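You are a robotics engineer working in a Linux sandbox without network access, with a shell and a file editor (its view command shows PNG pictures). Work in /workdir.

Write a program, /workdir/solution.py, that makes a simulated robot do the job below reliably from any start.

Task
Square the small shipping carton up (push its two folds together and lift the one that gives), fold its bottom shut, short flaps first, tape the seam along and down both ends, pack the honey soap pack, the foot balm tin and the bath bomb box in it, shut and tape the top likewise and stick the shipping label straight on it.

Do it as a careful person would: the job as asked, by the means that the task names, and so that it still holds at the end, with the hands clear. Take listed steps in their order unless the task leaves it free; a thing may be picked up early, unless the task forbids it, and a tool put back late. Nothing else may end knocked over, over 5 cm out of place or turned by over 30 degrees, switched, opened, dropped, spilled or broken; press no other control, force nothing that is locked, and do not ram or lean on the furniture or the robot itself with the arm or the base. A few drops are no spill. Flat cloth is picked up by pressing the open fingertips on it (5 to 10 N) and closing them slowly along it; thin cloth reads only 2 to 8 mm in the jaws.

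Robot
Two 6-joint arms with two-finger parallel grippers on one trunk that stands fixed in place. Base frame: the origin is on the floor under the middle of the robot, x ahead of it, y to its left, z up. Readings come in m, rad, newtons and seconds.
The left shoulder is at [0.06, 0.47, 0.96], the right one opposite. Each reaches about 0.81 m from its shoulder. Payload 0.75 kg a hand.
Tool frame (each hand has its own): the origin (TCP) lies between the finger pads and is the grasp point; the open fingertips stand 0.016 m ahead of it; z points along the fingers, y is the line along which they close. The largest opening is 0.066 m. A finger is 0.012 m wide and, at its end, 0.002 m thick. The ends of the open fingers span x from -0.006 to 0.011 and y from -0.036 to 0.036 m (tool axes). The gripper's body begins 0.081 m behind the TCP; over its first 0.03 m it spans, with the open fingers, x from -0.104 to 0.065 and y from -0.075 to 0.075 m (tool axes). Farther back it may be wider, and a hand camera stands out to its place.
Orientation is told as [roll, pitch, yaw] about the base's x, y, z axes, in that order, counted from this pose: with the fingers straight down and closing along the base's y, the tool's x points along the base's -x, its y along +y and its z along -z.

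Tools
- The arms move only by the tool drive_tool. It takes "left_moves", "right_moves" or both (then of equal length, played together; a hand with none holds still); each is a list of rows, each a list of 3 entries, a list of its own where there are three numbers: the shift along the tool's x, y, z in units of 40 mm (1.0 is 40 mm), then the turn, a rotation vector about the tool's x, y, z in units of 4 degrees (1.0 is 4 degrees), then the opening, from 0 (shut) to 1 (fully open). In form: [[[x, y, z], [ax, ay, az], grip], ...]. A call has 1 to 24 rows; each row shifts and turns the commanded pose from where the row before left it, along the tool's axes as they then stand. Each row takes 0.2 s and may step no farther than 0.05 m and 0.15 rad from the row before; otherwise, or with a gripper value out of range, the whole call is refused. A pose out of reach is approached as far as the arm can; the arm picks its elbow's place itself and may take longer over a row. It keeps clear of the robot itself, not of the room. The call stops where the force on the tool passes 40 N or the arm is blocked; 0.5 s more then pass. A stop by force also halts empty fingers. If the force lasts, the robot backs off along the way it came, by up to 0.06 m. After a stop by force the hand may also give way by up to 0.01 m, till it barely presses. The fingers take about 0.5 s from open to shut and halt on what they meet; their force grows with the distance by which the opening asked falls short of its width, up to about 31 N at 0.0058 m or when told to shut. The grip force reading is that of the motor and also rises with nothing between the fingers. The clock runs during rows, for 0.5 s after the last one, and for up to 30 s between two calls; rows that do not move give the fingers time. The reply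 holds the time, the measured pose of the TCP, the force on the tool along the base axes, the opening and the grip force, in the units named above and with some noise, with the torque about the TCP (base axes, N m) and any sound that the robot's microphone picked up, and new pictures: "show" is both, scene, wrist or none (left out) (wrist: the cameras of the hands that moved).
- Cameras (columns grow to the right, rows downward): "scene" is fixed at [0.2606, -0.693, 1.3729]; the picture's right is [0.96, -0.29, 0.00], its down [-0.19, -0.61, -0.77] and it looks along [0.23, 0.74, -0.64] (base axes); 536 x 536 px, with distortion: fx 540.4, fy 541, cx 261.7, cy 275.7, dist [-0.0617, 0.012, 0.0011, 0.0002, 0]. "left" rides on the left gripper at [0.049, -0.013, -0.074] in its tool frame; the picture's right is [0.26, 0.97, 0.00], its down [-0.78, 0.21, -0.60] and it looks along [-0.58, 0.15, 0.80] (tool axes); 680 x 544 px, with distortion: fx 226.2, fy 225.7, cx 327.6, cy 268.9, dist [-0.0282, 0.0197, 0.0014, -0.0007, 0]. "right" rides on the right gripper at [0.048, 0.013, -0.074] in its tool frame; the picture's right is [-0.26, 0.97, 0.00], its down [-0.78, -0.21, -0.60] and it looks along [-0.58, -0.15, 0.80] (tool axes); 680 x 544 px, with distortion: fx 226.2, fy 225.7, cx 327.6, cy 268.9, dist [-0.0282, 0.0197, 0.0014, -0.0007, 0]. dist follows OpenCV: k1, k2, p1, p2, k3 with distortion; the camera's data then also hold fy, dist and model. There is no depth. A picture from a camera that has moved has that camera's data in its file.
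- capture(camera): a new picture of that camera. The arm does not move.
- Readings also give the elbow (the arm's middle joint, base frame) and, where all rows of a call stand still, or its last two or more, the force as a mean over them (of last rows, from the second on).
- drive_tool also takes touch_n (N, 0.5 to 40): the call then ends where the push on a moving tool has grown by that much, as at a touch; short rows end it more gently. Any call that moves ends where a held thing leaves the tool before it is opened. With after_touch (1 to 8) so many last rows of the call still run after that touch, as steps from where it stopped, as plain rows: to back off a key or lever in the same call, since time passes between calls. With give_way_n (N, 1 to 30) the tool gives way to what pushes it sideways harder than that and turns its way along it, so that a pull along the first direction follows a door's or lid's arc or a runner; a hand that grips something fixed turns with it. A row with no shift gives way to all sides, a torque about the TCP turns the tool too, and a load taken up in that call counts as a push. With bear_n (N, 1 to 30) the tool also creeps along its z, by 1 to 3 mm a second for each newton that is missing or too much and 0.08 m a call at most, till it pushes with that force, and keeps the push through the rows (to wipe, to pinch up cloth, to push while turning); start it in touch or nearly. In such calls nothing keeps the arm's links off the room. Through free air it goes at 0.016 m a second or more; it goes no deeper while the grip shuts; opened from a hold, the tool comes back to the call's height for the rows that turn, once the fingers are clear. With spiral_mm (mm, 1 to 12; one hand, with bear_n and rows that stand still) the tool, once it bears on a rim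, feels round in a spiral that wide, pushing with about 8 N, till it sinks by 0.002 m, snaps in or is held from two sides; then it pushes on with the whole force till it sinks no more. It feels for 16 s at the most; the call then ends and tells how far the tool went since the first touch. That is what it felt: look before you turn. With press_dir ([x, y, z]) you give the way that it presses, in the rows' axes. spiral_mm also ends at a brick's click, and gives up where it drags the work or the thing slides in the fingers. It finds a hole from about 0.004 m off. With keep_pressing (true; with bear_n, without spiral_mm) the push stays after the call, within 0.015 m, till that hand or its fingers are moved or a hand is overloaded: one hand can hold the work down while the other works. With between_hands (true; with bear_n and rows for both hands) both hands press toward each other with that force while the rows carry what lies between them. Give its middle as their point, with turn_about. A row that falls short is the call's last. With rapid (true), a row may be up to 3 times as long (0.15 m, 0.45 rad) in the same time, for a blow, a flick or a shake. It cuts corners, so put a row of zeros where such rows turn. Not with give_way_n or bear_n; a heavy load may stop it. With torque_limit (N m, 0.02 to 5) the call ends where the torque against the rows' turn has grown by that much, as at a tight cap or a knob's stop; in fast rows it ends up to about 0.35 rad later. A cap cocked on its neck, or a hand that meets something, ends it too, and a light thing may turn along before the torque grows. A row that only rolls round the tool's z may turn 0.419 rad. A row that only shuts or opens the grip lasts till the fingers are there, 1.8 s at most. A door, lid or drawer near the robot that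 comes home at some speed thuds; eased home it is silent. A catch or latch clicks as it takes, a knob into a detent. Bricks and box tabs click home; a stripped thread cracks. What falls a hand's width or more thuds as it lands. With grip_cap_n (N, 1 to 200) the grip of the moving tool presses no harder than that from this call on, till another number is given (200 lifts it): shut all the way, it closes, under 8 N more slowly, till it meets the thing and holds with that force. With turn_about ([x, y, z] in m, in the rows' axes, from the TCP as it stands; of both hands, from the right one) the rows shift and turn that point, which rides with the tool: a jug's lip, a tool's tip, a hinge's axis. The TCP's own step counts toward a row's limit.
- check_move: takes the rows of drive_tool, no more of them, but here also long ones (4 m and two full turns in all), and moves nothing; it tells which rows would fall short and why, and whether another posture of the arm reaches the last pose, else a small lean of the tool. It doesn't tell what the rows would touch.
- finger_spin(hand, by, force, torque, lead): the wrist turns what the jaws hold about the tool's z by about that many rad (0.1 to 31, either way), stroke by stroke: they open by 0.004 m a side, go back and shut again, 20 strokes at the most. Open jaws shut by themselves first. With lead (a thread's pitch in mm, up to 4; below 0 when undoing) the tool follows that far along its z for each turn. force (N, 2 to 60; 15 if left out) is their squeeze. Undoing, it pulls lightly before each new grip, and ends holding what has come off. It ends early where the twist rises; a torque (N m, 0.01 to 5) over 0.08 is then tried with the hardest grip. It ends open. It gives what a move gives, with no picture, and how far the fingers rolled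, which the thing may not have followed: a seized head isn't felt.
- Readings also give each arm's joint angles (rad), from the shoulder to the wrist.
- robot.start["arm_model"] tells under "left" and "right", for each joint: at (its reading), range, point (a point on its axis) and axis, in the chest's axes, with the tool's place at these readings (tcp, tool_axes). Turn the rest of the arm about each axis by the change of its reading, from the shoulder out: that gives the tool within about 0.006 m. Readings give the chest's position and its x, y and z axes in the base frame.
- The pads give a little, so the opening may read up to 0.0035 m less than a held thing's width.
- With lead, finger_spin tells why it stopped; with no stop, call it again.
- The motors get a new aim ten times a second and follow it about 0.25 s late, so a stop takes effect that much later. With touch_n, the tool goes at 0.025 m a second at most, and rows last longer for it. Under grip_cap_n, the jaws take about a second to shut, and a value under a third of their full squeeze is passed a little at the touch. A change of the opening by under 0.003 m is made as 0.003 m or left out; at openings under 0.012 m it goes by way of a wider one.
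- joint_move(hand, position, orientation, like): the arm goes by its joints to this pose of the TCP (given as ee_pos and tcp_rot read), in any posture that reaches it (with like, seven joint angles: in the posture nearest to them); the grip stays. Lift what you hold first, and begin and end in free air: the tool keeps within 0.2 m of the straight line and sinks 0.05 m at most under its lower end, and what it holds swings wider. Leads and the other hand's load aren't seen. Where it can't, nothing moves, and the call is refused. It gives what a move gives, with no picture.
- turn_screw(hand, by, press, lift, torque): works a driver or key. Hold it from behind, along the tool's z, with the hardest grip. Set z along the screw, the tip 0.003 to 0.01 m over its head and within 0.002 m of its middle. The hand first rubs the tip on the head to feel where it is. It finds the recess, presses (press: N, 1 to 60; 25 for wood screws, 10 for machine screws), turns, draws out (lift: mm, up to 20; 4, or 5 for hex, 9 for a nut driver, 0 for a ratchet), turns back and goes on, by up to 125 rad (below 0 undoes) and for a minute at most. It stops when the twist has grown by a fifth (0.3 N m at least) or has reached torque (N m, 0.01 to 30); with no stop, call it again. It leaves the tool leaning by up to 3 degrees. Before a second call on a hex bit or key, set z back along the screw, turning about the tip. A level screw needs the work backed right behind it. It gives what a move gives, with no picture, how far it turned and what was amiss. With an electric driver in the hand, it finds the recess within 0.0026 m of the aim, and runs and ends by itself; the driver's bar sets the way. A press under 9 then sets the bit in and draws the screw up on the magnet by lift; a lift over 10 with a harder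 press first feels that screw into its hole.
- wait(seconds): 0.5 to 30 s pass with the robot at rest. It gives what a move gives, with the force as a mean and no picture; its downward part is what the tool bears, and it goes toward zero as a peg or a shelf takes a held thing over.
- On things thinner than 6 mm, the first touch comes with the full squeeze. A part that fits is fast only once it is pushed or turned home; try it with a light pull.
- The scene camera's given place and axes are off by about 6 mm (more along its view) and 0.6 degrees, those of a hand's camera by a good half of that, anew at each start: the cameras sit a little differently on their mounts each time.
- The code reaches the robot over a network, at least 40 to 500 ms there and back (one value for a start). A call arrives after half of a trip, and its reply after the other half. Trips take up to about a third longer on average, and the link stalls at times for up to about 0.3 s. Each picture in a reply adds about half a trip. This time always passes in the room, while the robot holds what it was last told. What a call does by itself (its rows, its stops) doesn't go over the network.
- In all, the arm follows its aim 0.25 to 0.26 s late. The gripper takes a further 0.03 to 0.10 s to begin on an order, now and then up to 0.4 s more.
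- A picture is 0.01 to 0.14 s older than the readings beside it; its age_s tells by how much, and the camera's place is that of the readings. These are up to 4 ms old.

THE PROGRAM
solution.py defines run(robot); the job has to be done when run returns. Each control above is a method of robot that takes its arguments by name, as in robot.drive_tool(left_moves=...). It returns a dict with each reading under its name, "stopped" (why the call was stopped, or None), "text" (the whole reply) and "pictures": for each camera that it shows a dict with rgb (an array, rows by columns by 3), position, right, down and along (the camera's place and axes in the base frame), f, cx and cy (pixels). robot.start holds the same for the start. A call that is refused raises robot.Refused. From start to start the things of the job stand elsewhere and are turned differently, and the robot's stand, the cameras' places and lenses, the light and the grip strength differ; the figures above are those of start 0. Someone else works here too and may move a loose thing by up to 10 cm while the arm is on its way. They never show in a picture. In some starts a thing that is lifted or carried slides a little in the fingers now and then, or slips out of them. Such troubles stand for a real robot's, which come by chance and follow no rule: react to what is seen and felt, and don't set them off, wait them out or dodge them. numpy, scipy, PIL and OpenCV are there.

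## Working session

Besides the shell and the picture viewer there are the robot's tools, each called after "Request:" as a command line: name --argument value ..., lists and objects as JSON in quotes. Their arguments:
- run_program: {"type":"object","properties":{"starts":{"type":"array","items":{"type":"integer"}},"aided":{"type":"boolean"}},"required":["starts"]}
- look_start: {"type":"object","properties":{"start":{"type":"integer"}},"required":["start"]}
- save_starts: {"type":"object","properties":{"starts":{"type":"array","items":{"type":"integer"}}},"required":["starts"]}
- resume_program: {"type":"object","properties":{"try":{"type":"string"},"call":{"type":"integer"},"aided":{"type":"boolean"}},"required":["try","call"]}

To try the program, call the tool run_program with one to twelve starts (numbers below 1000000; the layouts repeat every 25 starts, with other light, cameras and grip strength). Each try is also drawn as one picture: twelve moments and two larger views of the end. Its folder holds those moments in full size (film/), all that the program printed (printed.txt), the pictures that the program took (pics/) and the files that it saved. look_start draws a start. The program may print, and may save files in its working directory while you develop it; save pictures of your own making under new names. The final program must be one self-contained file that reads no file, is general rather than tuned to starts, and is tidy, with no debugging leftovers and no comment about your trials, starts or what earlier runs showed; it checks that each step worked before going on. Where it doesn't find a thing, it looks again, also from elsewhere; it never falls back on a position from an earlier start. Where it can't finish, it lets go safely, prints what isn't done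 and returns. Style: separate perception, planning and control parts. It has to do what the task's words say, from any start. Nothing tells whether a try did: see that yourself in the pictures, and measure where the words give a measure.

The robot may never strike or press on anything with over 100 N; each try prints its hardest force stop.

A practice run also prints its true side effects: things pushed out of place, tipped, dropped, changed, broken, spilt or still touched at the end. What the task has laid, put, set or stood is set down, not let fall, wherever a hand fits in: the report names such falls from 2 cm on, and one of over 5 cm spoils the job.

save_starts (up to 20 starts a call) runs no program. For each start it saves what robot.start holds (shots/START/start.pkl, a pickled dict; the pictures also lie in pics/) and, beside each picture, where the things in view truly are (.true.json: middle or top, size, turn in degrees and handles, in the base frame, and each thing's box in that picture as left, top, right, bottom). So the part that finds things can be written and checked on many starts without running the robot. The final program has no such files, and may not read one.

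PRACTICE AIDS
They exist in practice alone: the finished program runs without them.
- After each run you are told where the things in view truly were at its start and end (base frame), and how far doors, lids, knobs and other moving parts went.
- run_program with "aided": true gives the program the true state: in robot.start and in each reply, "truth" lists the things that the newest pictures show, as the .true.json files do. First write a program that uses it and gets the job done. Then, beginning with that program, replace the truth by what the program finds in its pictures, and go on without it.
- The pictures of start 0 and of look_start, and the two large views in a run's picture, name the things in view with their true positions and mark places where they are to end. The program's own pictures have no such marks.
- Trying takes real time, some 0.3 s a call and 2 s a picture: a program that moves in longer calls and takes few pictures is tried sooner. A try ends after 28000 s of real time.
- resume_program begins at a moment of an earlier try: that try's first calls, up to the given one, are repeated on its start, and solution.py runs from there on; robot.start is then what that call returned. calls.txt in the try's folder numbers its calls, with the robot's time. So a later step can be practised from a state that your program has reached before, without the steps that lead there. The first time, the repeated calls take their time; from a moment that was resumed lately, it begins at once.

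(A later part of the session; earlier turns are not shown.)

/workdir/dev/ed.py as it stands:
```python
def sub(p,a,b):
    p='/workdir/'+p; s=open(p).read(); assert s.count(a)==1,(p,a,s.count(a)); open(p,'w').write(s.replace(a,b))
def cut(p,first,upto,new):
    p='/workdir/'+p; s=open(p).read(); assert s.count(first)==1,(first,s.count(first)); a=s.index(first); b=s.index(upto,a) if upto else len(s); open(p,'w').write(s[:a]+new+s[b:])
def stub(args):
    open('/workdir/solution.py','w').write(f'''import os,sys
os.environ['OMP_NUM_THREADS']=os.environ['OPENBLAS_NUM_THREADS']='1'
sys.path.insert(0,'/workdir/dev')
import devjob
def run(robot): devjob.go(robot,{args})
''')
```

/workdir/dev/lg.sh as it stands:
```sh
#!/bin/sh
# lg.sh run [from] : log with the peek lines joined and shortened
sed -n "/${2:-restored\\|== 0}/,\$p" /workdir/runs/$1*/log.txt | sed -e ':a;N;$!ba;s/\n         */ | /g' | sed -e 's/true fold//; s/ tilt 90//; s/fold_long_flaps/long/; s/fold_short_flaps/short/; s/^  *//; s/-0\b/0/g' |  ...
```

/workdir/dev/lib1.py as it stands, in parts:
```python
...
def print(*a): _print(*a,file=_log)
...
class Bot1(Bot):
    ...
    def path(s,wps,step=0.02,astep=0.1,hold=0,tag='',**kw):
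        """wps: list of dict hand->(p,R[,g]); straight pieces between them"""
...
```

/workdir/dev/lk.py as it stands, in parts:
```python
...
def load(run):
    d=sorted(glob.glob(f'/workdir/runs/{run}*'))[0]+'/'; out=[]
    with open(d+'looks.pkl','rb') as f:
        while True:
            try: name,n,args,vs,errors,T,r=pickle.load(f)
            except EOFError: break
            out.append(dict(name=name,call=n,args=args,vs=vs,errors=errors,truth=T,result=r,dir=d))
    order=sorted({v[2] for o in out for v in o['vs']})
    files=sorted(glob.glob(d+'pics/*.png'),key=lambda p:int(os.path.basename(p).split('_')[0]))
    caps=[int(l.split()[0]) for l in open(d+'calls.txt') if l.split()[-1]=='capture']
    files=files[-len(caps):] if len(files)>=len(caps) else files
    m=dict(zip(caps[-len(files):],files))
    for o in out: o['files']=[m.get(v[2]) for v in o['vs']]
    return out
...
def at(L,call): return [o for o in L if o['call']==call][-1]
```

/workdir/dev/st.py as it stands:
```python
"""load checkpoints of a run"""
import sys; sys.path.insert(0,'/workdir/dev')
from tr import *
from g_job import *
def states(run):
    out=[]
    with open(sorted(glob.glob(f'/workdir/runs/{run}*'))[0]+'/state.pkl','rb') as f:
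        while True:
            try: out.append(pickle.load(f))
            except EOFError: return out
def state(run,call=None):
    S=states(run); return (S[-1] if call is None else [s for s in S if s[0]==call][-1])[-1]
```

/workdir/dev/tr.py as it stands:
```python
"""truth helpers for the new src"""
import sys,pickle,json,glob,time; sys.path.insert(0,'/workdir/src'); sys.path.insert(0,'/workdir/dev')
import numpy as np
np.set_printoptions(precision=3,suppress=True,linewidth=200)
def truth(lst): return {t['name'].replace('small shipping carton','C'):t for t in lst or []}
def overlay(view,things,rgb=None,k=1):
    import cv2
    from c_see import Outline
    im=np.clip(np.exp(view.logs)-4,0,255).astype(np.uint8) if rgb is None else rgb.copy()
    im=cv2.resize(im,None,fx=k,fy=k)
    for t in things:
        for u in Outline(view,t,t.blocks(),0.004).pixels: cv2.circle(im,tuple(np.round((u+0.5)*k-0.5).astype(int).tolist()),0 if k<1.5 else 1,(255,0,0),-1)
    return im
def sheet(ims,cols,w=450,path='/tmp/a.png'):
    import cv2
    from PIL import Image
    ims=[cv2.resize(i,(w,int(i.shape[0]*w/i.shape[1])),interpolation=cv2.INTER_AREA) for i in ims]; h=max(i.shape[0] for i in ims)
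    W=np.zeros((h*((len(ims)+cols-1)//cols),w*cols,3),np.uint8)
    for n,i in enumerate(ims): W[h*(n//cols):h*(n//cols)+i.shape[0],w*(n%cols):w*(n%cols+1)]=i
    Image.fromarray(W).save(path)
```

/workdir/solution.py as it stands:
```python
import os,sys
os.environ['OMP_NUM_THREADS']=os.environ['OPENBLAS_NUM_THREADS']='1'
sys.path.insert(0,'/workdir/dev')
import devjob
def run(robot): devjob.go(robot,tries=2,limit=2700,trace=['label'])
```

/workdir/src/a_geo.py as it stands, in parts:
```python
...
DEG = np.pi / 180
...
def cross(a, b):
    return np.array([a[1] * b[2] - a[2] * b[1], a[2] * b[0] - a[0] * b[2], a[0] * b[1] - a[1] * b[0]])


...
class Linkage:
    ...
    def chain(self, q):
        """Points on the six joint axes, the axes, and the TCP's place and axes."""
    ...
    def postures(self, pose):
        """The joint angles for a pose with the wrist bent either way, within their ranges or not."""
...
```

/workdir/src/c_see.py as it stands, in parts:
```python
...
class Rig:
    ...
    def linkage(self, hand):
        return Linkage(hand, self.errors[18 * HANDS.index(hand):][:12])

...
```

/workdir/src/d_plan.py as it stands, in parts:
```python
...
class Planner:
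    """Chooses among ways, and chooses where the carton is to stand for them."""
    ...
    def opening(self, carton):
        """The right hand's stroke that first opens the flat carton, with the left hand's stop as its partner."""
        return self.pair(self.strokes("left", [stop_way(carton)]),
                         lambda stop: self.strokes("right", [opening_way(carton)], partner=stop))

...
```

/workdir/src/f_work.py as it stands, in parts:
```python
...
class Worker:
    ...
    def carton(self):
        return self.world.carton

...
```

```bash
cd /workdir && cat > /tmp/k10.py <<'E'
import sys; sys.path.insert(0,'/workdir/dev')
from lk import *
from tr import *
ims=[]
for run,call,cam in [a.split(':') for a in sys.argv[2:]]:
    o=at(load('072_start'+run+'/' if len(run)<3 else run),int(call))
    f=[f for f in o['files'] if cam in f][-1]; ims.append(np.array(Image.open(f).convert('RGB')))
sheet(ims,int(sys.argv[1]),1350//int(sys.argv[1]))
E
python3 /tmp/k10.py 3 12:617:right 12:1118:right 12:1143:right 4:618:right 4:618:left 4:618:scene
```

```text
Traceback (most recent call last):
  File "/tmp/k10.py", line 6, in <module>
    o=at(load('072_start'+run+'/' if len(run)<3 else run),int(call))
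         ~~~~^^^^^^^^^^^^^^^^^^^^^^^^^^^^^^^^^^^^^^^^^^^^
  File "/workdir/dev/lk.py", line 8, in load
    with open(d+'looks.pkl','rb') as f:
         ~~~~^^^^^^^^^^^^^^^^^^^^
NotADirectoryError: [Errno 20] Not a directory: '/workdir/runs/072_start12/calls.txt/looks.pkl'
```

View /tmp/a.png

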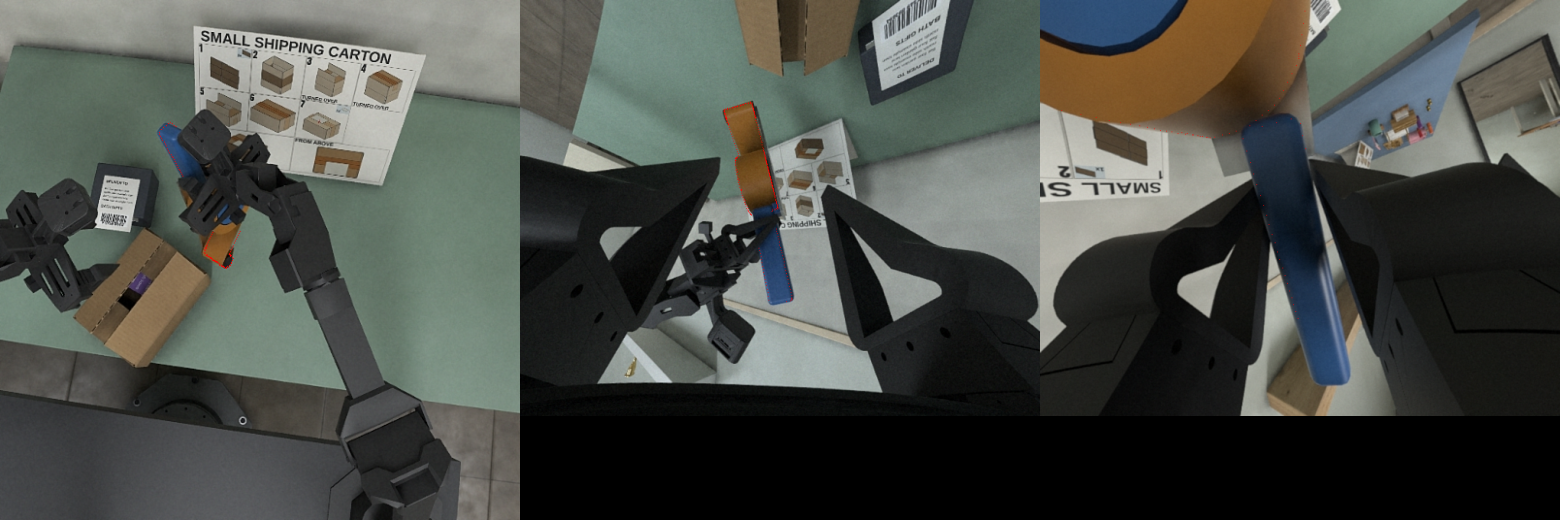

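```bash
cd /workdir && PYTHONPATH=dev python3 - <<'E'
import ed
ed.sub('dev/lk.py',"d=sorted(glob.glob(f'/workdir/runs/{run}*'))[0]+'/'","d=sorted(glob.glob(f'/workdir/runs/{run}*'),key=len)[0]+'/'")
E
sed -i 's/runs\/$1\*\/log.txt/runs\/$1\/log.txt/' dev/lg.sh; cat dev/st.py
cat > dev/pic.py <<'E'
"""pic.py COLS RUN start:call:cam ... -> /tmp/a.png"""
import sys; sys.path.insert(0,'/workdir/dev')
from lk import *
from tr import *
ims=[]
for s,call,cam in [a.split(':') for a in sys.argv[3:]]:
    d=f'/workdir/runs/{sys.argv[2]}_start{s}/'
    files=sorted(glob.glob(d+'pics/*.png'),key=lambda p:int(os.path.basename(p).split('_')[0]))
    caps=[int(l.split()[0]) for l in open(d+'calls.txt') if l.split()[-1]=='capture']
    m=[(c,f) for c,f in zip(caps[::-1],files[::-1]) if c<=int(call) and cam in os.path.basename(f)]
    print(s,m[0][0],end='; '); ims.append(np.array(Image.open(m[0][1]).convert('RGB')))
sheet(ims,int(sys.argv[1]),min(680,1350//int(sys.argv[1])))
E
python3 dev/pic.py 3 072 12:617:right 12:1118:right 12:1143:right 4:618:right 4:618:left 18:662:right
```

```text
"""load checkpoints of a run"""
import sys; sys.path.insert(0,'/workdir/dev')
from tr import *
from g_job import *
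def states(run):
    out=[]
    with open(sorted(glob.glob(f'/workdir/runs/{run}*'))[0]+'/state.pkl','rb') as f:
        while True:
            try: out.append(pickle.load(f))
            except EOFError: return out
def state(run,call=None):
    S=states(run); return (S[-1] if call is None else [s for s in S if s[0]==call][-1])[-1]
12 617; 12 1118; 12 1143; 4 618; 4 617; 18 662; 
```

View /tmp/a.png

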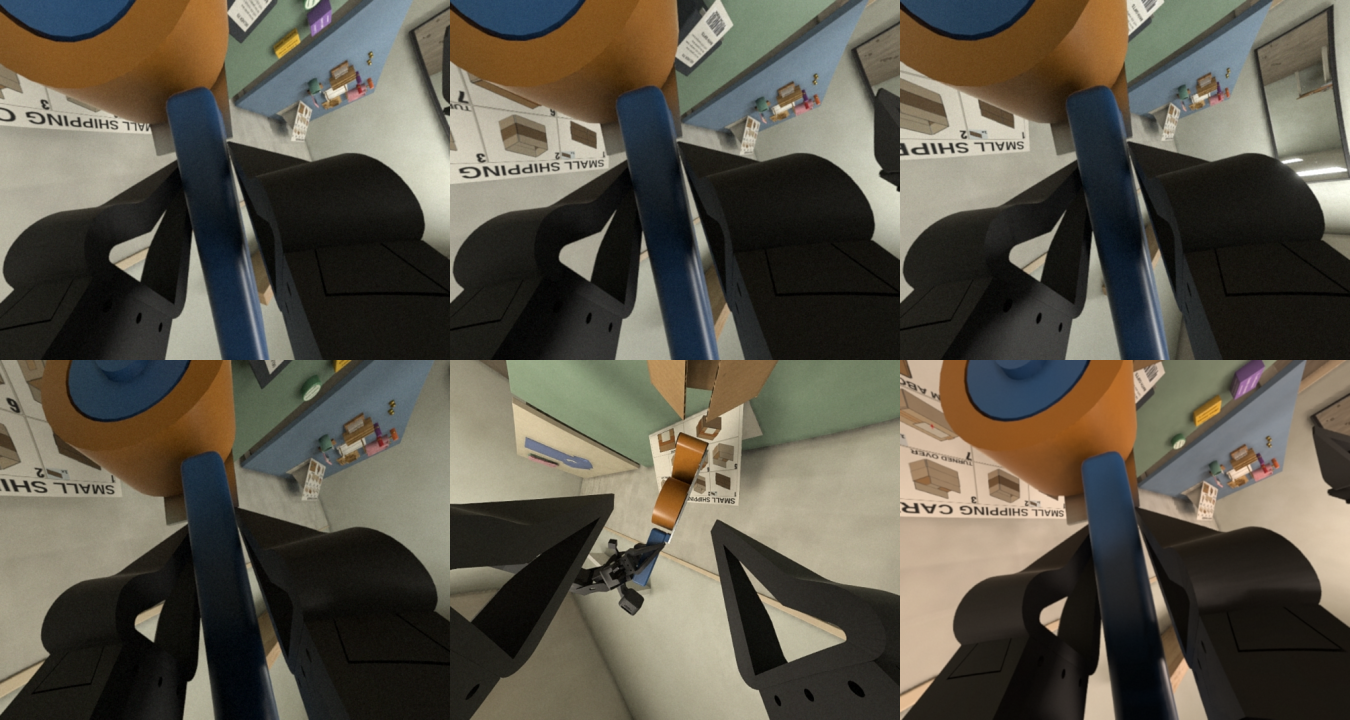

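```bash
cd /workdir && sh dev/lg.sh 072_start5 "== 2" 175 | sed '/^== 4/q' | grep -v "confirm" | sed 's/\[[0-9? -]*\] \[[0-9? -]*\] yaw/yaw/; s/ tilt [0-9?]*//; s/ a[0-9.]* w[0-9.]*//' | head -120
```

```text
== 2 square the carton up #212 t388 cpu83
ready for bring #224 right room 12 to [383 -311 746] -102
drag:222 #225 R[549 -201 769] lag[-1 -1 -4] F[1 0 0]
press [0 0 -3] #227 R[546 -203 762] lag[2 1 0] F[-4 -2 9]
drag:225 #228 R[517 -165 762] lag[2 -5 0] F[4 1 4]
drag:226 #229 R[516 -159 815] lag[1 -5 -4] F[0 1 -1]
locate #237 t439 carton [378 -300 745] az-103.5 [0 1 -1 0 3] err[5 1 -1]~2  2.0 yaw -103.0 agree 0.96 1s
ready for bring #248 right room 12 to [330 -255 746] -103
drag:222 #249 R[380 -301 767] lag[-2 0 -2] F[-2 0 7]
press [0 0 1] #251 R[380 -302 767] lag[-2 1 -1] F[3 3 7]
drag:225 #252 R[334 -255 767] lag[-4 0 -1] F[4 -2 8]
drag:226 #253 R[333 -255 817] lag[0 0 1] F[0 0 -2]
locate #262 t480 carton [331 -254 745] az-102.9 [0 0 -1 0 3] err[4 0 -2]~1  2.0 yaw ? agree 0.96 1s
ready for open_out #280 right room 12 
open_out:35 #281 R[281 -459 758] lag[1 0 0] F[-1 -1 1] L[379 -53 756] lag[0 -1 1] a0.2 w65.9 F[-4 5 3]
press [0 0 0] [0 0 -1] #283 L[380 -53 756] lag[-1 -1 1] F[-4 6 11] R[282 -460 756] lag[1 0 0] a0.3 w65.6 F[-2 -1 5]
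open_out:38 #286 R[281 -461 806] lag[1 0 1] F[-1 1 1] L[363 -70 757] lag[15 11 0] a1.5 w65.9 F[-3 -1 6]
open_out:39 #287 L[380 -52 794] lag[-1 -2 -2] F[3 -3 -1] R[283 -462 847] lag[-1 1 1] a0.5 w65.9 F[-1 0 -2]
locate #295 t536 carton [317 -278 745] az-100.9 [0 0 -1 0 3] err[4 1 -1]~2  2.0 yaw -101.0 agree 0.98 2s
ready for open_out #309 right room 12 
open_out:35 #310 R[276 -487 757] lag[0 1 1] F[-2 2 1] L[360 -76 757] lag[-3 -1 0] a0.6 w65.9 F[-3 6 4]
press [0 0 0] [0 0 -2] #312 L[361 -76 756] lag[-4 -1 1] F[2 -1 9] R[277 -487 756] lag[-1 2 0] a0.4 w65.6 F[-1 -1 10]
open_out:38 #315 R[275 -487 806] lag[1 0 1] F[-2 1 0] L[334 -95 756] lag[22 13 1] a2.2 w65.9 F[-3 -2 5]
open_out:39 #316 L[357 -77 796] lag[0 0 -4] F[3 -4 -2] R[277 -489 845] lag[-1 2 2] a0.5 w65.9 F[-1 0 -2]
locate #324 t587 carton [303 -300 745] az-96.7 [0 0 -1 0 3] err[5 1 -1]~2  2.0 yaw -97.0 agree 0.98 2s
ready for bring #333 right room 12 to [310 -300 745] -100
drag:222 #334 R[323 -134 765] lag[-1 -2 0] F[0 1 1]
press [0 0 -2] #336 R[322 -136 762] lag[0 0 0] F[0 0 14]
drag:225 #337 R[336 -138 763] lag[2 0 0] F[-5 -1 8]
drag:226 #338 R[339 -139 813] lag[-2 1 0] F[1 0 -2]
locate #348 t634 carton [314 -303 745] az-98.5 [0 0 -1 0 3] err[5 1 -2]~2  2.0 yaw -99.0 agree 0.96 1s
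ready for bring #357 right room 12 to [330 -250 745] -99
drag:222 #358 R[313 -302 767] lag[0 -1 -2] F[-1 -1 9]
press [0 0 2] #360 R[312 -302 767] lag[1 0 0] F[1 0 4]
drag:225 #361 R[330 -251 767] lag[0 1 0] F[-3 -4 10]
drag:226 #362 R[328 -249 817] lag[2 -2 0] F[0 0 -2]
locate #370 t668 carton [331 -253 745] az-98.6 [1 0 -1 0 3] err[4 1 -1]~2  2.0 yaw -99.0 agree 0.96 1s
ready for open_out #382 right room 12 
open_out:35 #383 R[299 -462 757] lag[1 0 1] F[-1 1 1] L[362 -49 756] lag[-1 -2 1] a0.4 w65.9 F[-1 3 1]
press [0 0 0] [0 0 0] #384 L[363 -50 757] lag[-1 -1 0] F[-1 4 12] R[299 -463 757] lag[1 0 1] a0.1 w65.9 F[0 0 2]
open_out:38 #387 R[299 -465 807] lag[0 1 2] F[-1 0 0] L[340 -70 757] lag[21 14 1] a2.0 w65.9 F[-4 -4 4]
open_out:39 #388 L[362 -50 795] lag[0 0 -3] F[2 -4 -1] R[301 -466 847] lag[-2 2 1] a0.7 w65.9 F[1 1 -2]
locate #396 t714 carton [321 -270 745] az-96.3 [1 0 -1 0 4] err[4 1 -1]~2  2.0 yaw -96.0 agree 0.98 1s
ready for bring #409 right room 12 to [330 -271 745] -100
drag:222 #410 R[339 -107 766] lag[1 1 -1] F[1 1 2]
press [0 0 -2] #412 R[339 -107 763] lag[1 1 0] F[-1 -1 10]
drag:225 #413 R[360 -111 763] lag[-1 2 0] F[-3 0 6]
drag:226 #414 R[363 -113 815] lag[-3 2 -2] F[0 0 -1]
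locate #424 t766 carton [334 -276 744] az-99.8 [0 0 -1 0 4] err[5 0 -2]~2  2.0 yaw -100.0 agree 0.98 1s
ready for bring #434 right room 12 to [330 -250 745] -100
drag:222 #435 R[333 -275 767] lag[0 -1 -2] F[-3 -2 14]
press [0 0 2] #437 R[333 -275 767] lag[1 -1 0] F[2 2 4]
drag:225 #438 R[330 -251 767] lag[0 1 0] F[0 -4 9]
drag:226 #439 R[329 -248 816] lag[0 -3 1] F[1 1 -1]
locate #447 t801 carton [330 -250 745] az-99.2 [0 -1 -1 0 4] err[4 1 -2]~2  2.0 yaw -99.0 agree 0.96 1s
ready for open_out #463 right room 12 
open_out:35 #464 R[294 -460 758] lag[1 0 0] F[-1 0 1] L[360 -47 756] lag[4 -2 1] a0.9 w65.9 F[-1 4 1]
press [0 0 0] [0 0 -1] #466 L[361 -48 757] lag[3 -1 0] F[-3 4 11] R[295 -460 756] lag[1 0 0] a0.7 w65.6 F[-3 -2 9]
open_out:38 #469 R[295 -463 807] lag[0 1 1] F[-1 1 1] L[342 -67 757] lag[21 13 0] a1.9 w65.9 F[-2 -3 9]
open_out:39 #470 L[364 -46 790] lag[0 -2 2] F[1 -1 -1] R[296 -463 847] lag[-1 1 1] a0.2 w65.9 F[0 0 -1]
locate #478 t853 carton [318 -270 745] az-95.2 [0 -1 -1 0 3] err[4 1 -2]~2  2.0 yaw -95.0 agree 0.98 1s
ready for bring #491 right room 12 to [329 -271 744] -100
drag:222 #492 R[334 -105 765] lag[0 0 0] F[0 0 0]
press [0 0 -3] #494 R[333 -107 762] lag[1 2 0] F[0 -1 11]
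drag:225 #495 R[357 -108 762] lag[1 -1 0] F[-5 -1 8]
drag:226 #496 R[358 -109 813] lag[-2 1 0] F[0 0 -1]
locate #506 t900 carton [339 -275 744] az-96.6 [0 -1 -1 0 3] err[4 0 -2]~2  2.0 yaw -97.0 agree 0.97 1s
ready for bring #517 right room 12 to [331 -272 744] -100
drag:222 #518 R[321 -436 766] lag[0 -1 -1] F[0 0 1]
press [0 0 -3] #521 R[319 -437 762] lag[2 -1 1] F[-1 1 10]
drag:225 #522 R[305 -435 762] lag[-3 0 0] F[4 -2 7]
drag:226 #523 R[306 -434 809] lag[-1 -2 3] F[0 0 0]
locate #531 t937 carton [334 -275 744] az-101.4 [0 -1 -1 0 3] err[4 0 -2]~2  2.0 yaw -101.0 agree 0.94 1s
ready for bring #543 right room 12 to [330 -250 745] -101
drag:222 #544 R[333 -274 767] lag[0 -1 -2] F[-2 -2 10]
press [0 0 2] #546 R[333 -275 767] lag[1 0 0] F[1 1 1]
drag:225 #547 R[329 -251 767] lag[1 1 0] F[0 -3 8]
drag:226 #548 R[327 -248 819] lag[2 -3 -2] F[0 1 -2]
locate #557 t977 carton [330 -251 745] az-101.0 [0 -1 -1 0 3] err[4 1 -2]~2  2.0 yaw -101.0 agree 0.96 1s
ready for open_out #573 right room 12 
open_out:35 #574 R[288 -460 759] lag[1 1 -1] F[0 1 1] L[370 -49 756] lag[0 -2 1] a0.3 w65.9 F[-2 2 1]
press [0 0 -1] [0 0 -1] #576 L[371 -50 756] lag[-1 -1 0] F[1 1 10] R[289 -460 756] lag[0 1 0] a0.5 w65.6 F[-4 -1 10]
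open_out:38 #579 R[289 -461 808] lag[0 0 0] F[0 1 1] L[348 -70 757] lag[21 15 0] a1.9 w65.9 F[-3 -2 5]
open_out:39 #580 L[372 -51 795] lag[-2 1 -2] F[2 -3 -1] R[288 -461 845] lag[1 1 2] a0.4 w65.9 F[0 0 -2]
locate #588 t1029 carton [316 -269 745] az-99.3 [0 -1 -1 0 3] err[4 1 -2]~2  2.0 yaw -100.0 agree 0.99 1s
!! FAILED the carton does not stay open square_up:30 #588
let_go:167 #589 L[289 -140 963] lag[1 1 -6] F[0 0 -1]
free_hands:290 #590 L[283 -126 1019] lag[0 1 -1] F[1 0 -1]
let_go:167 #591 R[283 -353 958] lag[-2 1 -2] F[0 1 -1]
free_hands:290 #592 R[278 -368 1011] lag[-2 0 3] F[0 0 -1]
locate #600 t1047 carton [316 -269 744] az-99.2 [0 -1 -2 0 3] err[4 1 -2]~2  2.0 yaw -100.0 agree 0.95 1s
ready for bring #612 right room 12 to [330 -250 745] -99
drag:222 #613 R[314 -271 767] lag[2 1 -2] F[-1 -1 9]
press [0 0 2] #615 R[314 -271 767] lag[2 1 0] F[1 1 3]
drag:225 #616 R[329 -252 767] lag[1 2 0] F[-2 -3 4]
drag:226 #617 R[327 -251 816] lag[2 0 1] F[0 0 0]
locate #626 t1094 carton [330 -250 745] az-99.1 [0 -2 -1 0 3] err[4 2 -3]~1  2.0 yaw ? agree 0.95 1s
ready for open_out #644 right room 12 
open_out:35 #645 R[295 -460 758] lag[0 1 0] F[0 1 2] L[363 -50 757] lag[1 2 0] a0.7 w65.9 F[-1 2 1]
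press [0 0 0] [0 0 -1] #647 L[364 -50 757] lag[-1 2 0] F[2 0 10] R[295 -460 756] lag[0 2 0] a0.4 w65.6 F[-3 -1 10]
open_out:38 #650 R[294 -461 807] lag[1 0 0] F[-2 1 1] L[348 -64 756] lag[15 11 1] a1.7 w65.9 F[-2 -4 4]
open_out:39 #651 L[361 -50 794] lag[2 2 -2] F[2 -4 0] R[293 -461 845] lag[2 0 2] a0.3 w65.9 F[-1 1 -3]
locate #659 t1150 carton [318 -269 744] az-95.3 [0 -2 -1 1 3] err[4 1 -2]~2  2.0 yaw -96.0 agree 0.98 2s
ready for bring #668 right room 12 to [329 -269 744] -100
drag:222 #669 R[334 -103 766] lag[0 -1 -1] F[-1 1 2]
press [0 0 -2] #671 R[333 -105 762] lag[1 1 0] F[1 -1 9]
drag:225 #672 R[358 -107 762] lag[0 0 1] F[-5 0 7]
drag:226 #673 R[363 -108 812] lag[-5 1 0] F[0 0 -1]
locate #683 t1194 carton [336 -272 744] az-98.4 [0 -1 -1 1 3] err[4 0 -3]~2  2.0 yaw -98.0 agree 0.97 1s
ready for open_out #696 right room 12 
open_out:35 #697 R[305 -482 757] lag[0 1 0] F[0 0 2] L[368 -67 757] lag[-1 -2 0] a0.2 w65.9 F[-1 2 1]
press [0 0 -1] [0 0 -1] #700 L[368 -68 757] lag[-2 -1 -1] F[-5 7 11] R[305 -482 756] lag[-1 1 0] a0.3 w65.9 F[-2 -2 10]
open_out:38 #703 R[304 -482 807] lag[0 -1 0] F[-1 1 1] L[362 -78 756] lag[4 4 0] a0.3 w65.9 F[-1 0 4]
open_out:39 #704 L[366 -70 792] lag[1 1 1] F[3 -4 -1] R[305 -484 847] lag[0 1 0] a0.1 w65.9 F[-1 0 -2]
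locate #712 t1244 carton [331 -266 765] az-98.9 [16 -1 -1 1 2] err[3 0 -2]~3  18.2 yaw -99.0 agree 0.97 2s
ready for bend #728 right room 12 
bend:47 #729 R[306 -436 797] lag[-1 0 0] F[1 -1 2] L[362 -65 756] lag[1 0 1] a0.3 w65.9 F[-2 3 3]
press [0 0 0] #730 L[362 -66 757] lag[2 0 0] F[2 1 12]
bend:51 #731 R[314 -369 866] lag[1 0 1] F[-1 -2 -2] L[361 -71 757] lag[2 1 0] a0.2 w65.9 F[-1 8 5]
bend:52 #732 R[329 -276 901] lag[1 0 0] F[0 -3 7] L[362 -65 757] lag[2 1 -1] a0.3 w65.9 F[2 1 0]
```

```bash
cd /workdir && for r in 072_start0 072_start2 072_start4 072_start12 072_start18 070_start0 070_start1 070_start4 070_start5 070_start7 070_start9; do echo "-- $r"; grep -A2 "open_out:3[58]\|STOP.*force" runs/$r/log.txt | grep "open_out:38\|locate\|press\|STOP" | sed 's/\[[0-9? -]*\] \[[0-9? -]*\] yaw/yaw/; s/ tilt [0-9?]*//; s/ a[0-9.]* w[0-9.]*//g; s/^ *//; s/agree.*//' | cut -c1-125 | head -9; done; grep -n "def tip_at" -A6 src/a_geo.py; grep -n "def aim" -A8 src/a_geo.py
```

```text
-- 072_start0
press [0 0 0] [0 0 -1] #229 L[474 87 757] lag[-1 -2 -0] F[-1 3 14] R[432 -331 757] lag[-0 2 0] F[-2 -1 10]
open_out:38 #232 R[432 -331 808] lag[-1 -0 -0] F[0 1 1] L[466 72 757] lag[7 8 -0] F[-3 -0 5]
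locate #241 t424 carton [451 -117 769] az-96.3 [19 2 1 2 3] err[-6 -1 0]~2 true fold 19.6 yaw -96.0 
-- 072_start2
press [0 0 -0] [0 0 -2] #232 L[419 -26 757] lag[0 -3 -0] F[-3 3 11] R[349 -441 757] lag[-0 1 0] F[-3 -0 10]
open_out:38 #235 R[348 -442 807] lag[0 -0 1] F[-1 1 1] L[416 -36 756] lag[2 2 1] F[-2 2 6]
locate #244 t428 carton [381 -223 768] az-100.3 [18 1 -1 -1 3] err[-1 -1 1]~1 true fold 18.3 yaw -100.0 
-- 072_start4
press [0 0 -1] [0 0 -2] #208 L[413 -53 756] lag[0 -2 -1] F[-4 6 14] R[460 -469 755] lag[-0 -0 0] F[-1 1 9]
open_out:38 #211 R[461 -471 806] lag[-1 -0 0] F[-3 1 1] L[416 -59 756] lag[-2 -1 -0] F[-0 3 7]
locate #220 t359 carton [432 -249 767] az-82.9 [17 1 -0 0 1] err[-1 -5 -0]~1 true fold 18.1 yaw -83.0 
-- 072_start12
press [0 0 -0] [0 0 -2] #241 L[430 -23 756] lag[-1 0 1] F[-0 2 12] R[339 -431 757] lag[-1 2 0] F[-0 -1 10]
STOP stopped in row 5 (right hand): the force on the tool passed its limit at 40 N (the reading #242 left[431 -32 759] F[3 -3
!! FAILED a move was stopped: stopped in row 5 (right hand): the force on the tool passed its limit at 40 N (the readings are
press [0 0 -1] [0 0 -2] #275 L[430 -21 756] lag[-1 -2 0] F[-1 1 10] R[337 -430 757] lag[1 1 -0] F[-2 -3 12]
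open_out:38 #278 R[338 -431 806] lag[-1 -0 1] F[-1 0 0] L[419 -35 757] lag[9 7 -1] F[-2 0 5]
locate #287 t496 carton [379 -221 768] az-103.7 [18 -0 -1 -0 3] err[-3 1 0]~1 true fold 18.8 yaw -104.0 
STOP stopped in row 16 (right hand): the force on the tool passed its limit at 46 N (the readin #1190 left[474 73 936] F[-1 -
-- 072_start18
press [0 0 0] [0 0 0] #307 L[374 35 757] lag[-0 -3 0] F[-2 3 12] R[351 -385 758] lag[2 1 -1] F[-4 -1 14]
open_out:38 #310 R[353 -385 808] lag[-0 -1 0] F[-2 0 1] L[370 22 757] lag[4 5 0] F[-0 -1 8]
locate #319 t541 carton [362 -167 767] az-93.6 [18 3 0 3 1] err[-2 1 -1]~1 true fold 18.3 yaw -94.0 
-- 070_start0
press [0 0 0] [0 0 0] #179 L[480 80 758] lag[-0 1 -0] F[-1 0 9] R[426 -333 757] lag[0 1 1] F[-2 0 5]
open_out:38 #182 R[425 -333 807] lag[1 -1 2] F[-0 1 0] L[478 72 757] lag[2 4 0] F[-1 2 10]
locate #191 t264 carton [454 -115 768] az-97.8 [18 2 1 2 2] err[-6 -1 0]~2 true fold 18.6 yaw -97.0 
-- 070_start1
press [0 0 -0] [0 0 -3] #172 L[409 -35 757] lag[-1 -2 0] F[-5 7 13] R[400 -454 755] lag[-1 0 0] F[-4 -2 10]
open_out:38 #175 R[399 -455 807] lag[0 -0 -0] F[-1 1 1] L[410 -42 757] lag[-2 0 -0] F[-2 3 7]
locate #184 t289 carton [398 -232 767] az-91.3 [17 2 -0 1 3] err[7 -1 0]~1 true fold 18.2 yaw -91.0 
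-- 070_start4
press [0 0 -1] [0 0 -2] #207 L[418 -51 756] lag[-2 -3 -0] F[-2 4 11] R[459 -468 756] lag[-0 -0 0] F[-2 0 7]
open_out:38 #210 R[459 -471 806] lag[-0 0 1] F[-2 0 -0] L[420 -57 757] lag[-4 -2 -0] F[-1 3 7]
locate #219 t287 carton [432 -248 767] az-83.4 [17 1 0 -0 1] err[-1 -5 -0]~2 true fold 18.1 yaw -83.0 
-- 070_start5
press [0 0 0] [0 0 0] #189 L[381 -43 757] lag[-0 -1 -0] F[-1 3 10] R[358 -461 757] lag[0 1 1] F[-0 -1 4]
open_out:38 #192 R[359 -463 808] lag[-0 -0 0] F[-1 1 0] L[375 -54 757] lag[6 5 1] F[-0 -2 9]
locate #201 t310 carton [364 -245 767] az-93.6 [17 2 -1 0 3] err[3 0 -0]~2 true fold 18.4 yaw -93.0 
-- 070_start7
press [0 0 0] [0 0 0] #194 L[352 11 757] lag[0 1 -0] F[1 -1 8] R[384 -404 758] lag[0 1 1] F[-2 -1 10]
open_out:38 #197 R[385 -405 808] lag[-0 -1 1] F[-1 1 0] L[349 2 758] lag[4 5 -1] F[-2 1 7]
locate #206 t279 carton [363 -187 768] az-85.7 [18 3 -2 -0 1] err[1 -3 1]~1 true fold 18.4 yaw -85.0 
-- 070_start9
press [0 0 -0] [0 0 -2] #403 L[410 96 757] lag[2 -2 -0] F[-2 4 11] R[365 -321 755] lag[-0 2 0] F[-3 -3 10]
open_out:38 #406 R[365 -319 806] lag[-0 -2 1] F[1 -0 1] L[408 88 756] lag[3 2 1] F[-2 2 7]
locate #415 t557 carton [388 -100 766] az-96.4 [17 2 -1 1 2] err[5 -1 -1]~2 true fold 18.2 yaw -96.0 
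169:def tip_at(point, R, width=None, push=(0, 0, 0)):
170-    return Pose(point - TIP * R[:, 2], R, width, push)
81:def aim(azimuth, elevation, roll=0.0):
82-    """Tool axes pointing along an azimuth, so many degrees below the horizon."""
83-    return about_z(azimuth * DEG) @ about_y((90 + elevation) * DEG) @ about_z(roll * DEG)
84-
85-
86-class Linkage:
87-    """An arm's kinematics; the errors are those of its joint zeros and of its shoulder's place and tilt."""
88-
89-    def __init__(self, hand, errors=np.zeros(12)):
```

```bash
cd /workdir && sed -i "s#sorted(glob.glob(f'/workdir/runs/{run}\*'))\[0\]#sorted(glob.glob(f'/workdir/runs/{run}*'),key=len)[0]#" dev/st.py && cat > /tmp/k11.py <<'E'
import sys; sys.path.insert(0,'/workdir/dev')
from st import *
for run,call in (('072_start5',280),('072_start5',382),('072_start5',696),('072_start12',None),('072_start0',228),('072_start2',230),('072_start4',206),('072_start18',305)):
    S=states(run)
    if call is None: call=239
    n,t,r,l,k,st=min(S,key=lambda s:abs(s[0]-call))
    P=Planner(st['world']); k=P.opening(st['world'].carton)
    print(run,n,(k.postures[[1,3,8]]/DEG).round().tolist(),round(k.room,3))
    a=st['arm']['right']; a.aim=k.postures[2]; seam=st['world'].carton.R[:,0]
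    points, lines, p, _ = a.linkage.chain(a.aim); J=np.cross(lines,p-points); C=J.T@np.diag(1/STIFFNESS)@J
    print('   dz per N along',(C@-seam*1e3).round(2),'z give',round(C[2,2]*1e3,2))
E
python3 /tmp/k11.py; sed -n 86,170p src/a_geo.py
```

```text
072_start5 280 [[-29.0, 24.0, 148.0, 59.0, 43.0, -166.0], [-26.0, 24.0, 148.0, 62.0, 42.0, -166.0], [-14.0, -3.0, 149.0, 50.0, 51.0, -132.0]] 0.012
   dz per N along [-0.24  0.82  0.07] z give 0.24
072_start5 382 [[-27.0, 25.0, 142.0, 53.0, 45.0, -161.0], [-24.0, 25.0, 143.0, 56.0, 44.0, -161.0], [-13.0, 0.0, 145.0, 47.0, 54.0, -133.0]] 0.012
   dz per N along [-0.29  0.95  0.05] z give 0.27
072_start5 696 [[-30.0, 26.0, 140.0, 49.0, 47.0, -159.0], [-27.0, 26.0, 140.0, 51.0, 46.0, -159.0], [-17.0, 2.0, 143.0, 44.0, 56.0, -134.0]] 0.012
   dz per N along [-0.27  1.03  0.04] z give 0.28
072_start12 238 [[-18.0, 26.0, 140.0, 65.0, 42.0, -154.0], [-15.0, 25.0, 140.0, 68.0, 41.0, -154.0], [-5.0, 4.0, 140.0, 55.0, 47.0, -123.0]] 0.012
   dz per N along [-0.19  1.05  0.1 ] z give 0.38
072_start0 226 [[2.0, 33.0, 119.0, 67.0, 41.0, -141.0], [3.0, 34.0, 118.0, 68.0, 40.0, -140.0], [10.0, 19.0, 116.0, 57.0, 45.0, -116.0]] 0.012
   dz per N along [-0.5   1.78  0.22] z give 0.81
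072_start2 229 [[-19.0, 27.0, 135.0, 60.0, 45.0, -155.0], [-16.0, 27.0, 135.0, 62.0, 44.0, -155.0], [-7.0, 7.0, 136.0, 53.0, 51.0, -128.0]] 0.012
   dz per N along [-0.23  1.19  0.07] z give 0.41
072_start4 205 [[-17.0, 41.0, 100.0, 43.0, 64.0, -143.0], [-15.0, 41.0, 101.0, 44.0, 62.0, -143.0], [-10.0, 25.0, 104.0, 43.0, 69.0, -131.0]] 0.011
   dz per N along [-0.29  2.25 -0.04] z give 0.81
072_start18 305 [[-9.0, 29.0, 132.0, 66.0, 46.0, -155.0], [-6.0, 29.0, 133.0, 68.0, 45.0, -155.0], [2.0, 9.0, 132.0, 58.0, 51.0, -128.0]] 0.012
   dz per N along [-0.39  1.23  0.09] z give 0.47
class Linkage:
    """An arm's kinematics; the errors are those of its joint zeros and of its shoulder's place and tilt."""

    def __init__(self, hand, errors=np.zeros(12)):
        self.side = SIDE[hand]
        self.zero, self.shoulder, self.tilt = errors[:6].copy(), SHOULDER[hand] + errors[6:9], turn(errors[9:12])

    def chain(self, q):
        """Points on the six joint axes, the axes, and the TCP's place and axes."""
        s, q = self.side, q + self.zero
        waist = self.tilt @ about_z(s * q[0])
        forearm = waist @ about_y(q[1] + q[2])
        rolled = forearm @ about_z(s * q[3])
        pitched = rolled @ about_y(q[4])
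        elbow = self.shoulder + waist @ about_y(q[1]) @ UPPER_ARM
        wrist = elbow + FOREARM * forearm[:, 2]
        points = np.array([self.shoulder, self.shoulder, elbow, wrist, wrist, wrist])
        lines = np.array([s * waist[:, 2], waist[:, 1], waist[:, 1], s * forearm[:, 2], rolled[:, 1], s * pitched[:, 2]])
        return points, lines, wrist + HAND_LENGTH * pitched[:, 2], pitched @ about_z(s * q[5])

    def forward(self, q):
        return Pose(*self.chain(q)[2:])

    def slack(self, pose):
        """How much farther the arm could stretch than a pose needs."""
        return REACH - np.linalg.norm(pose.p - HAND_LENGTH * pose.R[:, 2] - self.shoulder)

    def postures(self, pose):
        """The joint angles for a pose with the wrist bent either way, within their ranges or not."""
        s, w = self.side, (pose.p - HAND_LENGTH * pose.R[:, 2] - self.shoulder) @ self.tilt
        upper, offset = np.hypot(UPPER_ARM[0], UPPER_ARM[2]), np.arctan2(UPPER_ARM[0], UPPER_ARM[2])
        c = (w @ w - upper ** 2 - FOREARM ** 2) / (2 * upper * FOREARM)
        if abs(c) > 1:
            return []
        bend, waist = np.arccos(c), np.arctan2(w[1], w[0])
        shoulder = (np.arctan2(np.hypot(w[0], w[1]), w[2]) - offset
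                    - np.arctan2(FOREARM * np.sin(bend), upper + FOREARM * c))
        M = (self.tilt @ about_z(waist) @ about_y(shoulder + bend + offset)).T @ pose.R
        return [np.array([s * waist, shoulder, bend + offset, s * np.arctan2(k * M[1, 2], k * M[0, 2]),
                          k * np.arctan2(np.hypot(M[0, 2], M[1, 2]), M[2, 2]),
                          s * np.arctan2(k * M[2, 1], -k * M[2, 0])]) - self.zero for k in (1, -1)]

    def nearest(self, pose, near):
        found = [q for q in self.postures(pose) if (q >= JOINT_MIN).all() and (q <= JOINT_MAX).all()]
        return min(found, key=lambda q: np.abs(q - near).sum()) if found else None


class Pose:
    """An aim for one hand: TCP place and axes, opening (m) and the force it is to push with."""

    def __init__(self, p, R, width=None, push=(0, 0, 0)):
        self.p, self.R = np.array(p, float), np.array(R, float)
        self.width, self.push = width, np.array(push, float)

    def but(self, shift=(0, 0, 0), width=None, push=None):
        return Pose(self.p + shift, self.R, self.width if width is None else width,
                    self.push if push is None else push)

    def back(self, distance):
        return self.but(-distance * self.R[:, 2])

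    def turned(self, centre, vector, shift=(0, 0, 0)):
        Q = turn(vector)
        return Pose(centre + shift + Q @ (self.p - centre), Q @ self.R, self.width, Q @ self.push)

    def carried(self, start, end):
        """The pose after something that it rides on has gone from one place and axes to another."""
        Q = end.R @ start.R.T
        return Pose(end.p + Q @ (self.p - start.p), Q @ self.R, self.width, Q @ self.push)

    def toward(self, other, f):
        R = self.R @ turn(turn_vector(self.R.T @ other.R) * f)
        width = self.width if other.width is None else self.width + (other.width - self.width) * f
        return Pose(self.p + (other.p - self.p) * f, R, width, self.push + (other.push - self.push) * f)

    @property
    def tip(self):
        return self.p + TIP * self.R[:, 2]


ORIGIN = Pose(np.zeros(3), np.eye(3))


def tip_at(point, R, width=None, push=(0, 0, 0)):
    return Pose(point - TIP * R[:, 2], R, width, push)
```

```bash
cd /workdir && sh dev/lg.sh 072_start5 "== 6" 190 | sed '/^== 7/q' | sed 's/\[[0-9? -]*\] \[[0-9? -]*\] yaw/yaw/; s/ a[0-9.]* w/ w/' | grep -v "fetch_gun\|ready\|confirm\|free_hands\|let_go" | cut -c1-170| head -75; python3 dev/pic.py 3 072 5:1169:scene 5:1169:left 5:1169:right 5:1301:scene 5:1301:left 5:1301:right
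```

```text
== 6 tape the seam of the bottom #1054 t1864 cpu234
gun_in_view #1079 t1908 tape gun [507 -268 1111] 86 err[1 -3 -1] yaw 82.0 tilt 98 agree 0.49 3s
gun_in_view #1090 t1926 tape gun [503 -272 1111] 151 err[-2 -7 -2] yaw 127.0 tilt 91 agree 0.47 3s
tape:194 #1102 L[326 -57 946] lag[1 2 -14] w31.6 F[2 -4 7]
press [0 0 2] #1104 L[328 -55 933] lag[-1 0 0] w31.3 F[0 0 11]
locate #1108 t1954 carton [381 -105 864] az-43.6 [90 90 91 90 90] err[5 1 -2]~1  90.3 yaw -43.0 agree 0.93 0s
set_roller:171 #1109 R[536 -230 1046] lag[-1 0 0] w21.6 F[0 1 -4]
press [-21 20 0] #1114 R[511 -205 1050] lag[3 -5 -4] w22.7 F[7 -2 -4]
roller in hand [148 15 131] | [6 1 -2]~1  90.3 yaw -44.0 tape gun [525 -238 988] 136 err[10 -13 -3] yaw 174.0 tilt 89
roll_end:184 #1116 R[510 -203 1108] lag[5 -7 -2] w22.7 F[1 -1 -6]
roll_end:184 #1118 R[506 -198 1108] lag[8 -12 -2] w23.2 F[2 0 -6]
set_roller:171 #1119 R[487 -184 1130] lag[1 0 0] w21.6 F[3 1 -3]
press [0 0 -2] #1121 R[486 -186 1128] lag[2 1 0] w21.6 F[1 0 1]
roller in hand [151 15 134] | [6 1 -2]~1  90.3 yaw -44.0 tape gun [502 -223 1065] 145 err[15 -16 -3] yaw -171.0 tilt 87
tape:200 #1123 R[441 -140 1130] lag[-2 2 -1] w21.6 F[3 1 4]
tape:202 #1124 L[314 -40 1013] lag[-2 -1 -1] w65.9 F[1 -4 1]
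glide:208 #1127 L[558 91 1313] lag[0 -1 1] w65.9 F[-2 2 0]
tape:205 #1130 L[428 -49 915] lag[-1 0 -1] w44.8 F[1 0 2]
press [0 0 -1] #1132 L[428 -49 913] lag[-1 0 -1] w46.2 F[0 1 12]
tape:208 #1133 R[378 -79 1132] lag[-3 2 -3] w21.6 F[0 -2 5]
tape:208 #1134 R[338 -40 1132] lag[-4 2 -4] w21.6 F[-1 -3 5]
tape:208 #1135 R[292 0 1122] lag[4 -3 6] w21.6 F[-3 0 -2]
set_roller:171 #1136 R[180 108 1036] lag[0 0 3] w21.6 F[1 0 -4]
press [25 -24 0] #1140 R[213 82 1042] lag[-8 2 -3] w23.0 F[-4 7 -3]
roller in hand [135 28 123] | [4 2 -2]~3  92.4 yaw -44.0 tape gun [237 36 1038] -45 err[-4 8 22] yaw -53.0 tilt 78
roll_end:184 #1142 R[209 85 983] lag[-3 -1 -3] w23.0 F[-5 5 1]
roll_end:184 #1144 R[210 84 986] lag[-5 -1 -6] w23.2 F[-6 8 0]
tape:210 #1145 R[248 43 1140] lag[0 1 1] w22.7 F[0 1 -5]
tape:211 #1146 L[439 -35 953] lag[1 0 0] w44.8 F[0 0 -1]
return_gun:148 #1151 R[403 -649 895] lag[1 2 -4] w21.9 F[-1 1 1]
return_gun:150 #1152 R[402 -651 768] lag[2 4 -3] w21.9 F[0 -1 1]
return_gun:153 #1154 R[405 -651 873] lag[0 3 -2] w49.7 F[0 -1 -1]
locate #1163 t2081 carton [379 -104 864] az-43.6 [89 91 91 90 90] err[4 0 -2]~1  89.8 yaw -44.0 agree 0.76 1s
locate #1169 t2088 carton [378 -103 864] az-43.5 [90 51 54 90 90] err[3 1 -2]~1  89.8 yaw -44.0 agree 0.97 1s
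!! FAILED the tape does not lie on the seam tape:216 #1169
locate #1181 t2104 carton [379 -103 863] az-43.5 [90 51 54 90 90] err[4 1 -3]~0  89.8 yaw -44.0 agree 0.97 1s
expected tape gun [458 -630 768] -1 err[-2 4 -1] yaw -4.0 tilt 0
locate #1193 t2122 tape gun [466 -634 768] -5 err[6 0 -1] yaw -4.0 tilt 0 agree 0.74 2s
gun_in_view #1219 t2168 tape gun [504 -264 1111] 91 err[1 -4 -1] yaw 85.0 tilt 98 agree 0.51 3s
gun_in_view #1230 t2186 tape gun [504 -266 1115] 137 err[0 -5 -2] yaw 116.0 tilt 93 agree 0.41 3s
tape:194 #1241 L[326 -54 946] lag[0 1 -14] w31.3 F[0 -1 5]
press [0 0 1] #1243 L[326 -54 933] lag[0 1 0] w31.1 F[-2 0 16]
locate #1247 t2213 carton [380 -104 864] az-43.6 [89 90 90 90 90] err[4 0 -2]~1  88.7 yaw -43.0 agree 0.91 1s
set_roller:171 #1248 R[536 -231 1043] lag[-1 1 0] w21.6 F[1 1 -4]
press [-20 19 0] #1253 R[514 -205 1045] lag[1 -5 -1] w22.4 F[6 -2 -4]
roller in hand [149 18 129] | [4 0 -2]~1  88.7 yaw -43.0 tape gun [525 -237 985] 136 err[9 -12 -2] yaw 121.0 tilt 91
roll_end:184 #1255 R[510 -205 1104] lag[5 -6 0] w22.7 F[2 -1 -6]
heard rip #1256 roller[115 2 -32]
roll_end:184 #1257 R[507 -199 1105] lag[9 -12 -2] w23.0 F[2 -2 -6]
set_roller:171 #1258 R[488 -186 1127] lag[2 0 0] w21.6 F[4 1 -2]
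heard rip #1259 roller[104 -3 16]
press [0 0 -1] #1260 R[487 -186 1126] lag[2 0 -1] w21.6 F[2 0 3]
roller in hand [151 17 131] | [4 0 -2]~1  88.7 yaw -43.0 tape gun [500 -220 1065] 137 err[12 -13 -3] yaw 165.0 tilt 89
heard rip, rip #1262 roller[57 0 13]
tape:200 #1262 R[442 -141 1129] lag[-2 3 -1] w21.6 F[2 -1 5]
tape:202 #1263 L[313 -36 1013] lag[-1 -3 -1] w65.9 F[2 -4 1]
glide:208 #1266 L[559 92 1315] lag[-1 -2 0] w65.9 F[-1 2 0]
tape:205 #1269 L[428 -49 914] lag[-1 0 -1] w44.8 F[0 0 2]
press [0 0 0] #1270 L[427 -50 913] lag[-1 1 0] w45.9 F[1 0 12]
heard rip, rip #1271 roller[-1 1 15]
tape:208 #1271 R[380 -80 1131] lag[-3 1 -3] w21.6 F[1 -2 2]
heard rip, rip #1272 roller[-48 2 16]
tape:208 #1272 R[339 -43 1131] lag[-4 4 -4] w21.6 F[1 -3 5]
heard rip #1273 roller[-113 -5 7]
tape:208 #1273 R[294 -1 1123] lag[4 -2 5] w21.6 F[-2 -1 -1]
set_roller:171 #1274 R[179 107 1040] lag[2 1 0] w21.6 F[-1 1 -3]
heard rip #1276 roller[-114 3 -2]
press [25 -24 0] #1278 R[211 82 1045] lag[-5 1 -5] w23.0 F[-3 8 -4]
roller in hand [136 31 120] | [7 0 -2]~1  88.7 yaw -43.0 tape gun [234 38 1039] -44 err[-2 9 20] yaw -52.0 tilt 82
roll_end:184 #1280 R[207 84 987] lag[-1 -1 -5] w23.0 F[-6 5 0]
roll_end:184 #1282 R[209 84 989] lag[-3 -1 -8] w23.0 F[-6 7 1]
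heard snap #1283 roller[-190 -1 42]
tape:210 #1283 R[249 42 1141] lag[1 1 -2] w22.4 F[1 0 -6]
tape:211 #1284 L[440 -35 954] lag[0 1 -1] w44.8 F[0 0 -1]
return_gun:148 #1289 R[412 -651 894] lag[-1 3 -3] w21.9 F[-1 0 1]
5 1167; 5 1168; 5 1169; 5 1299; 5 1300; 5 1301; 
```

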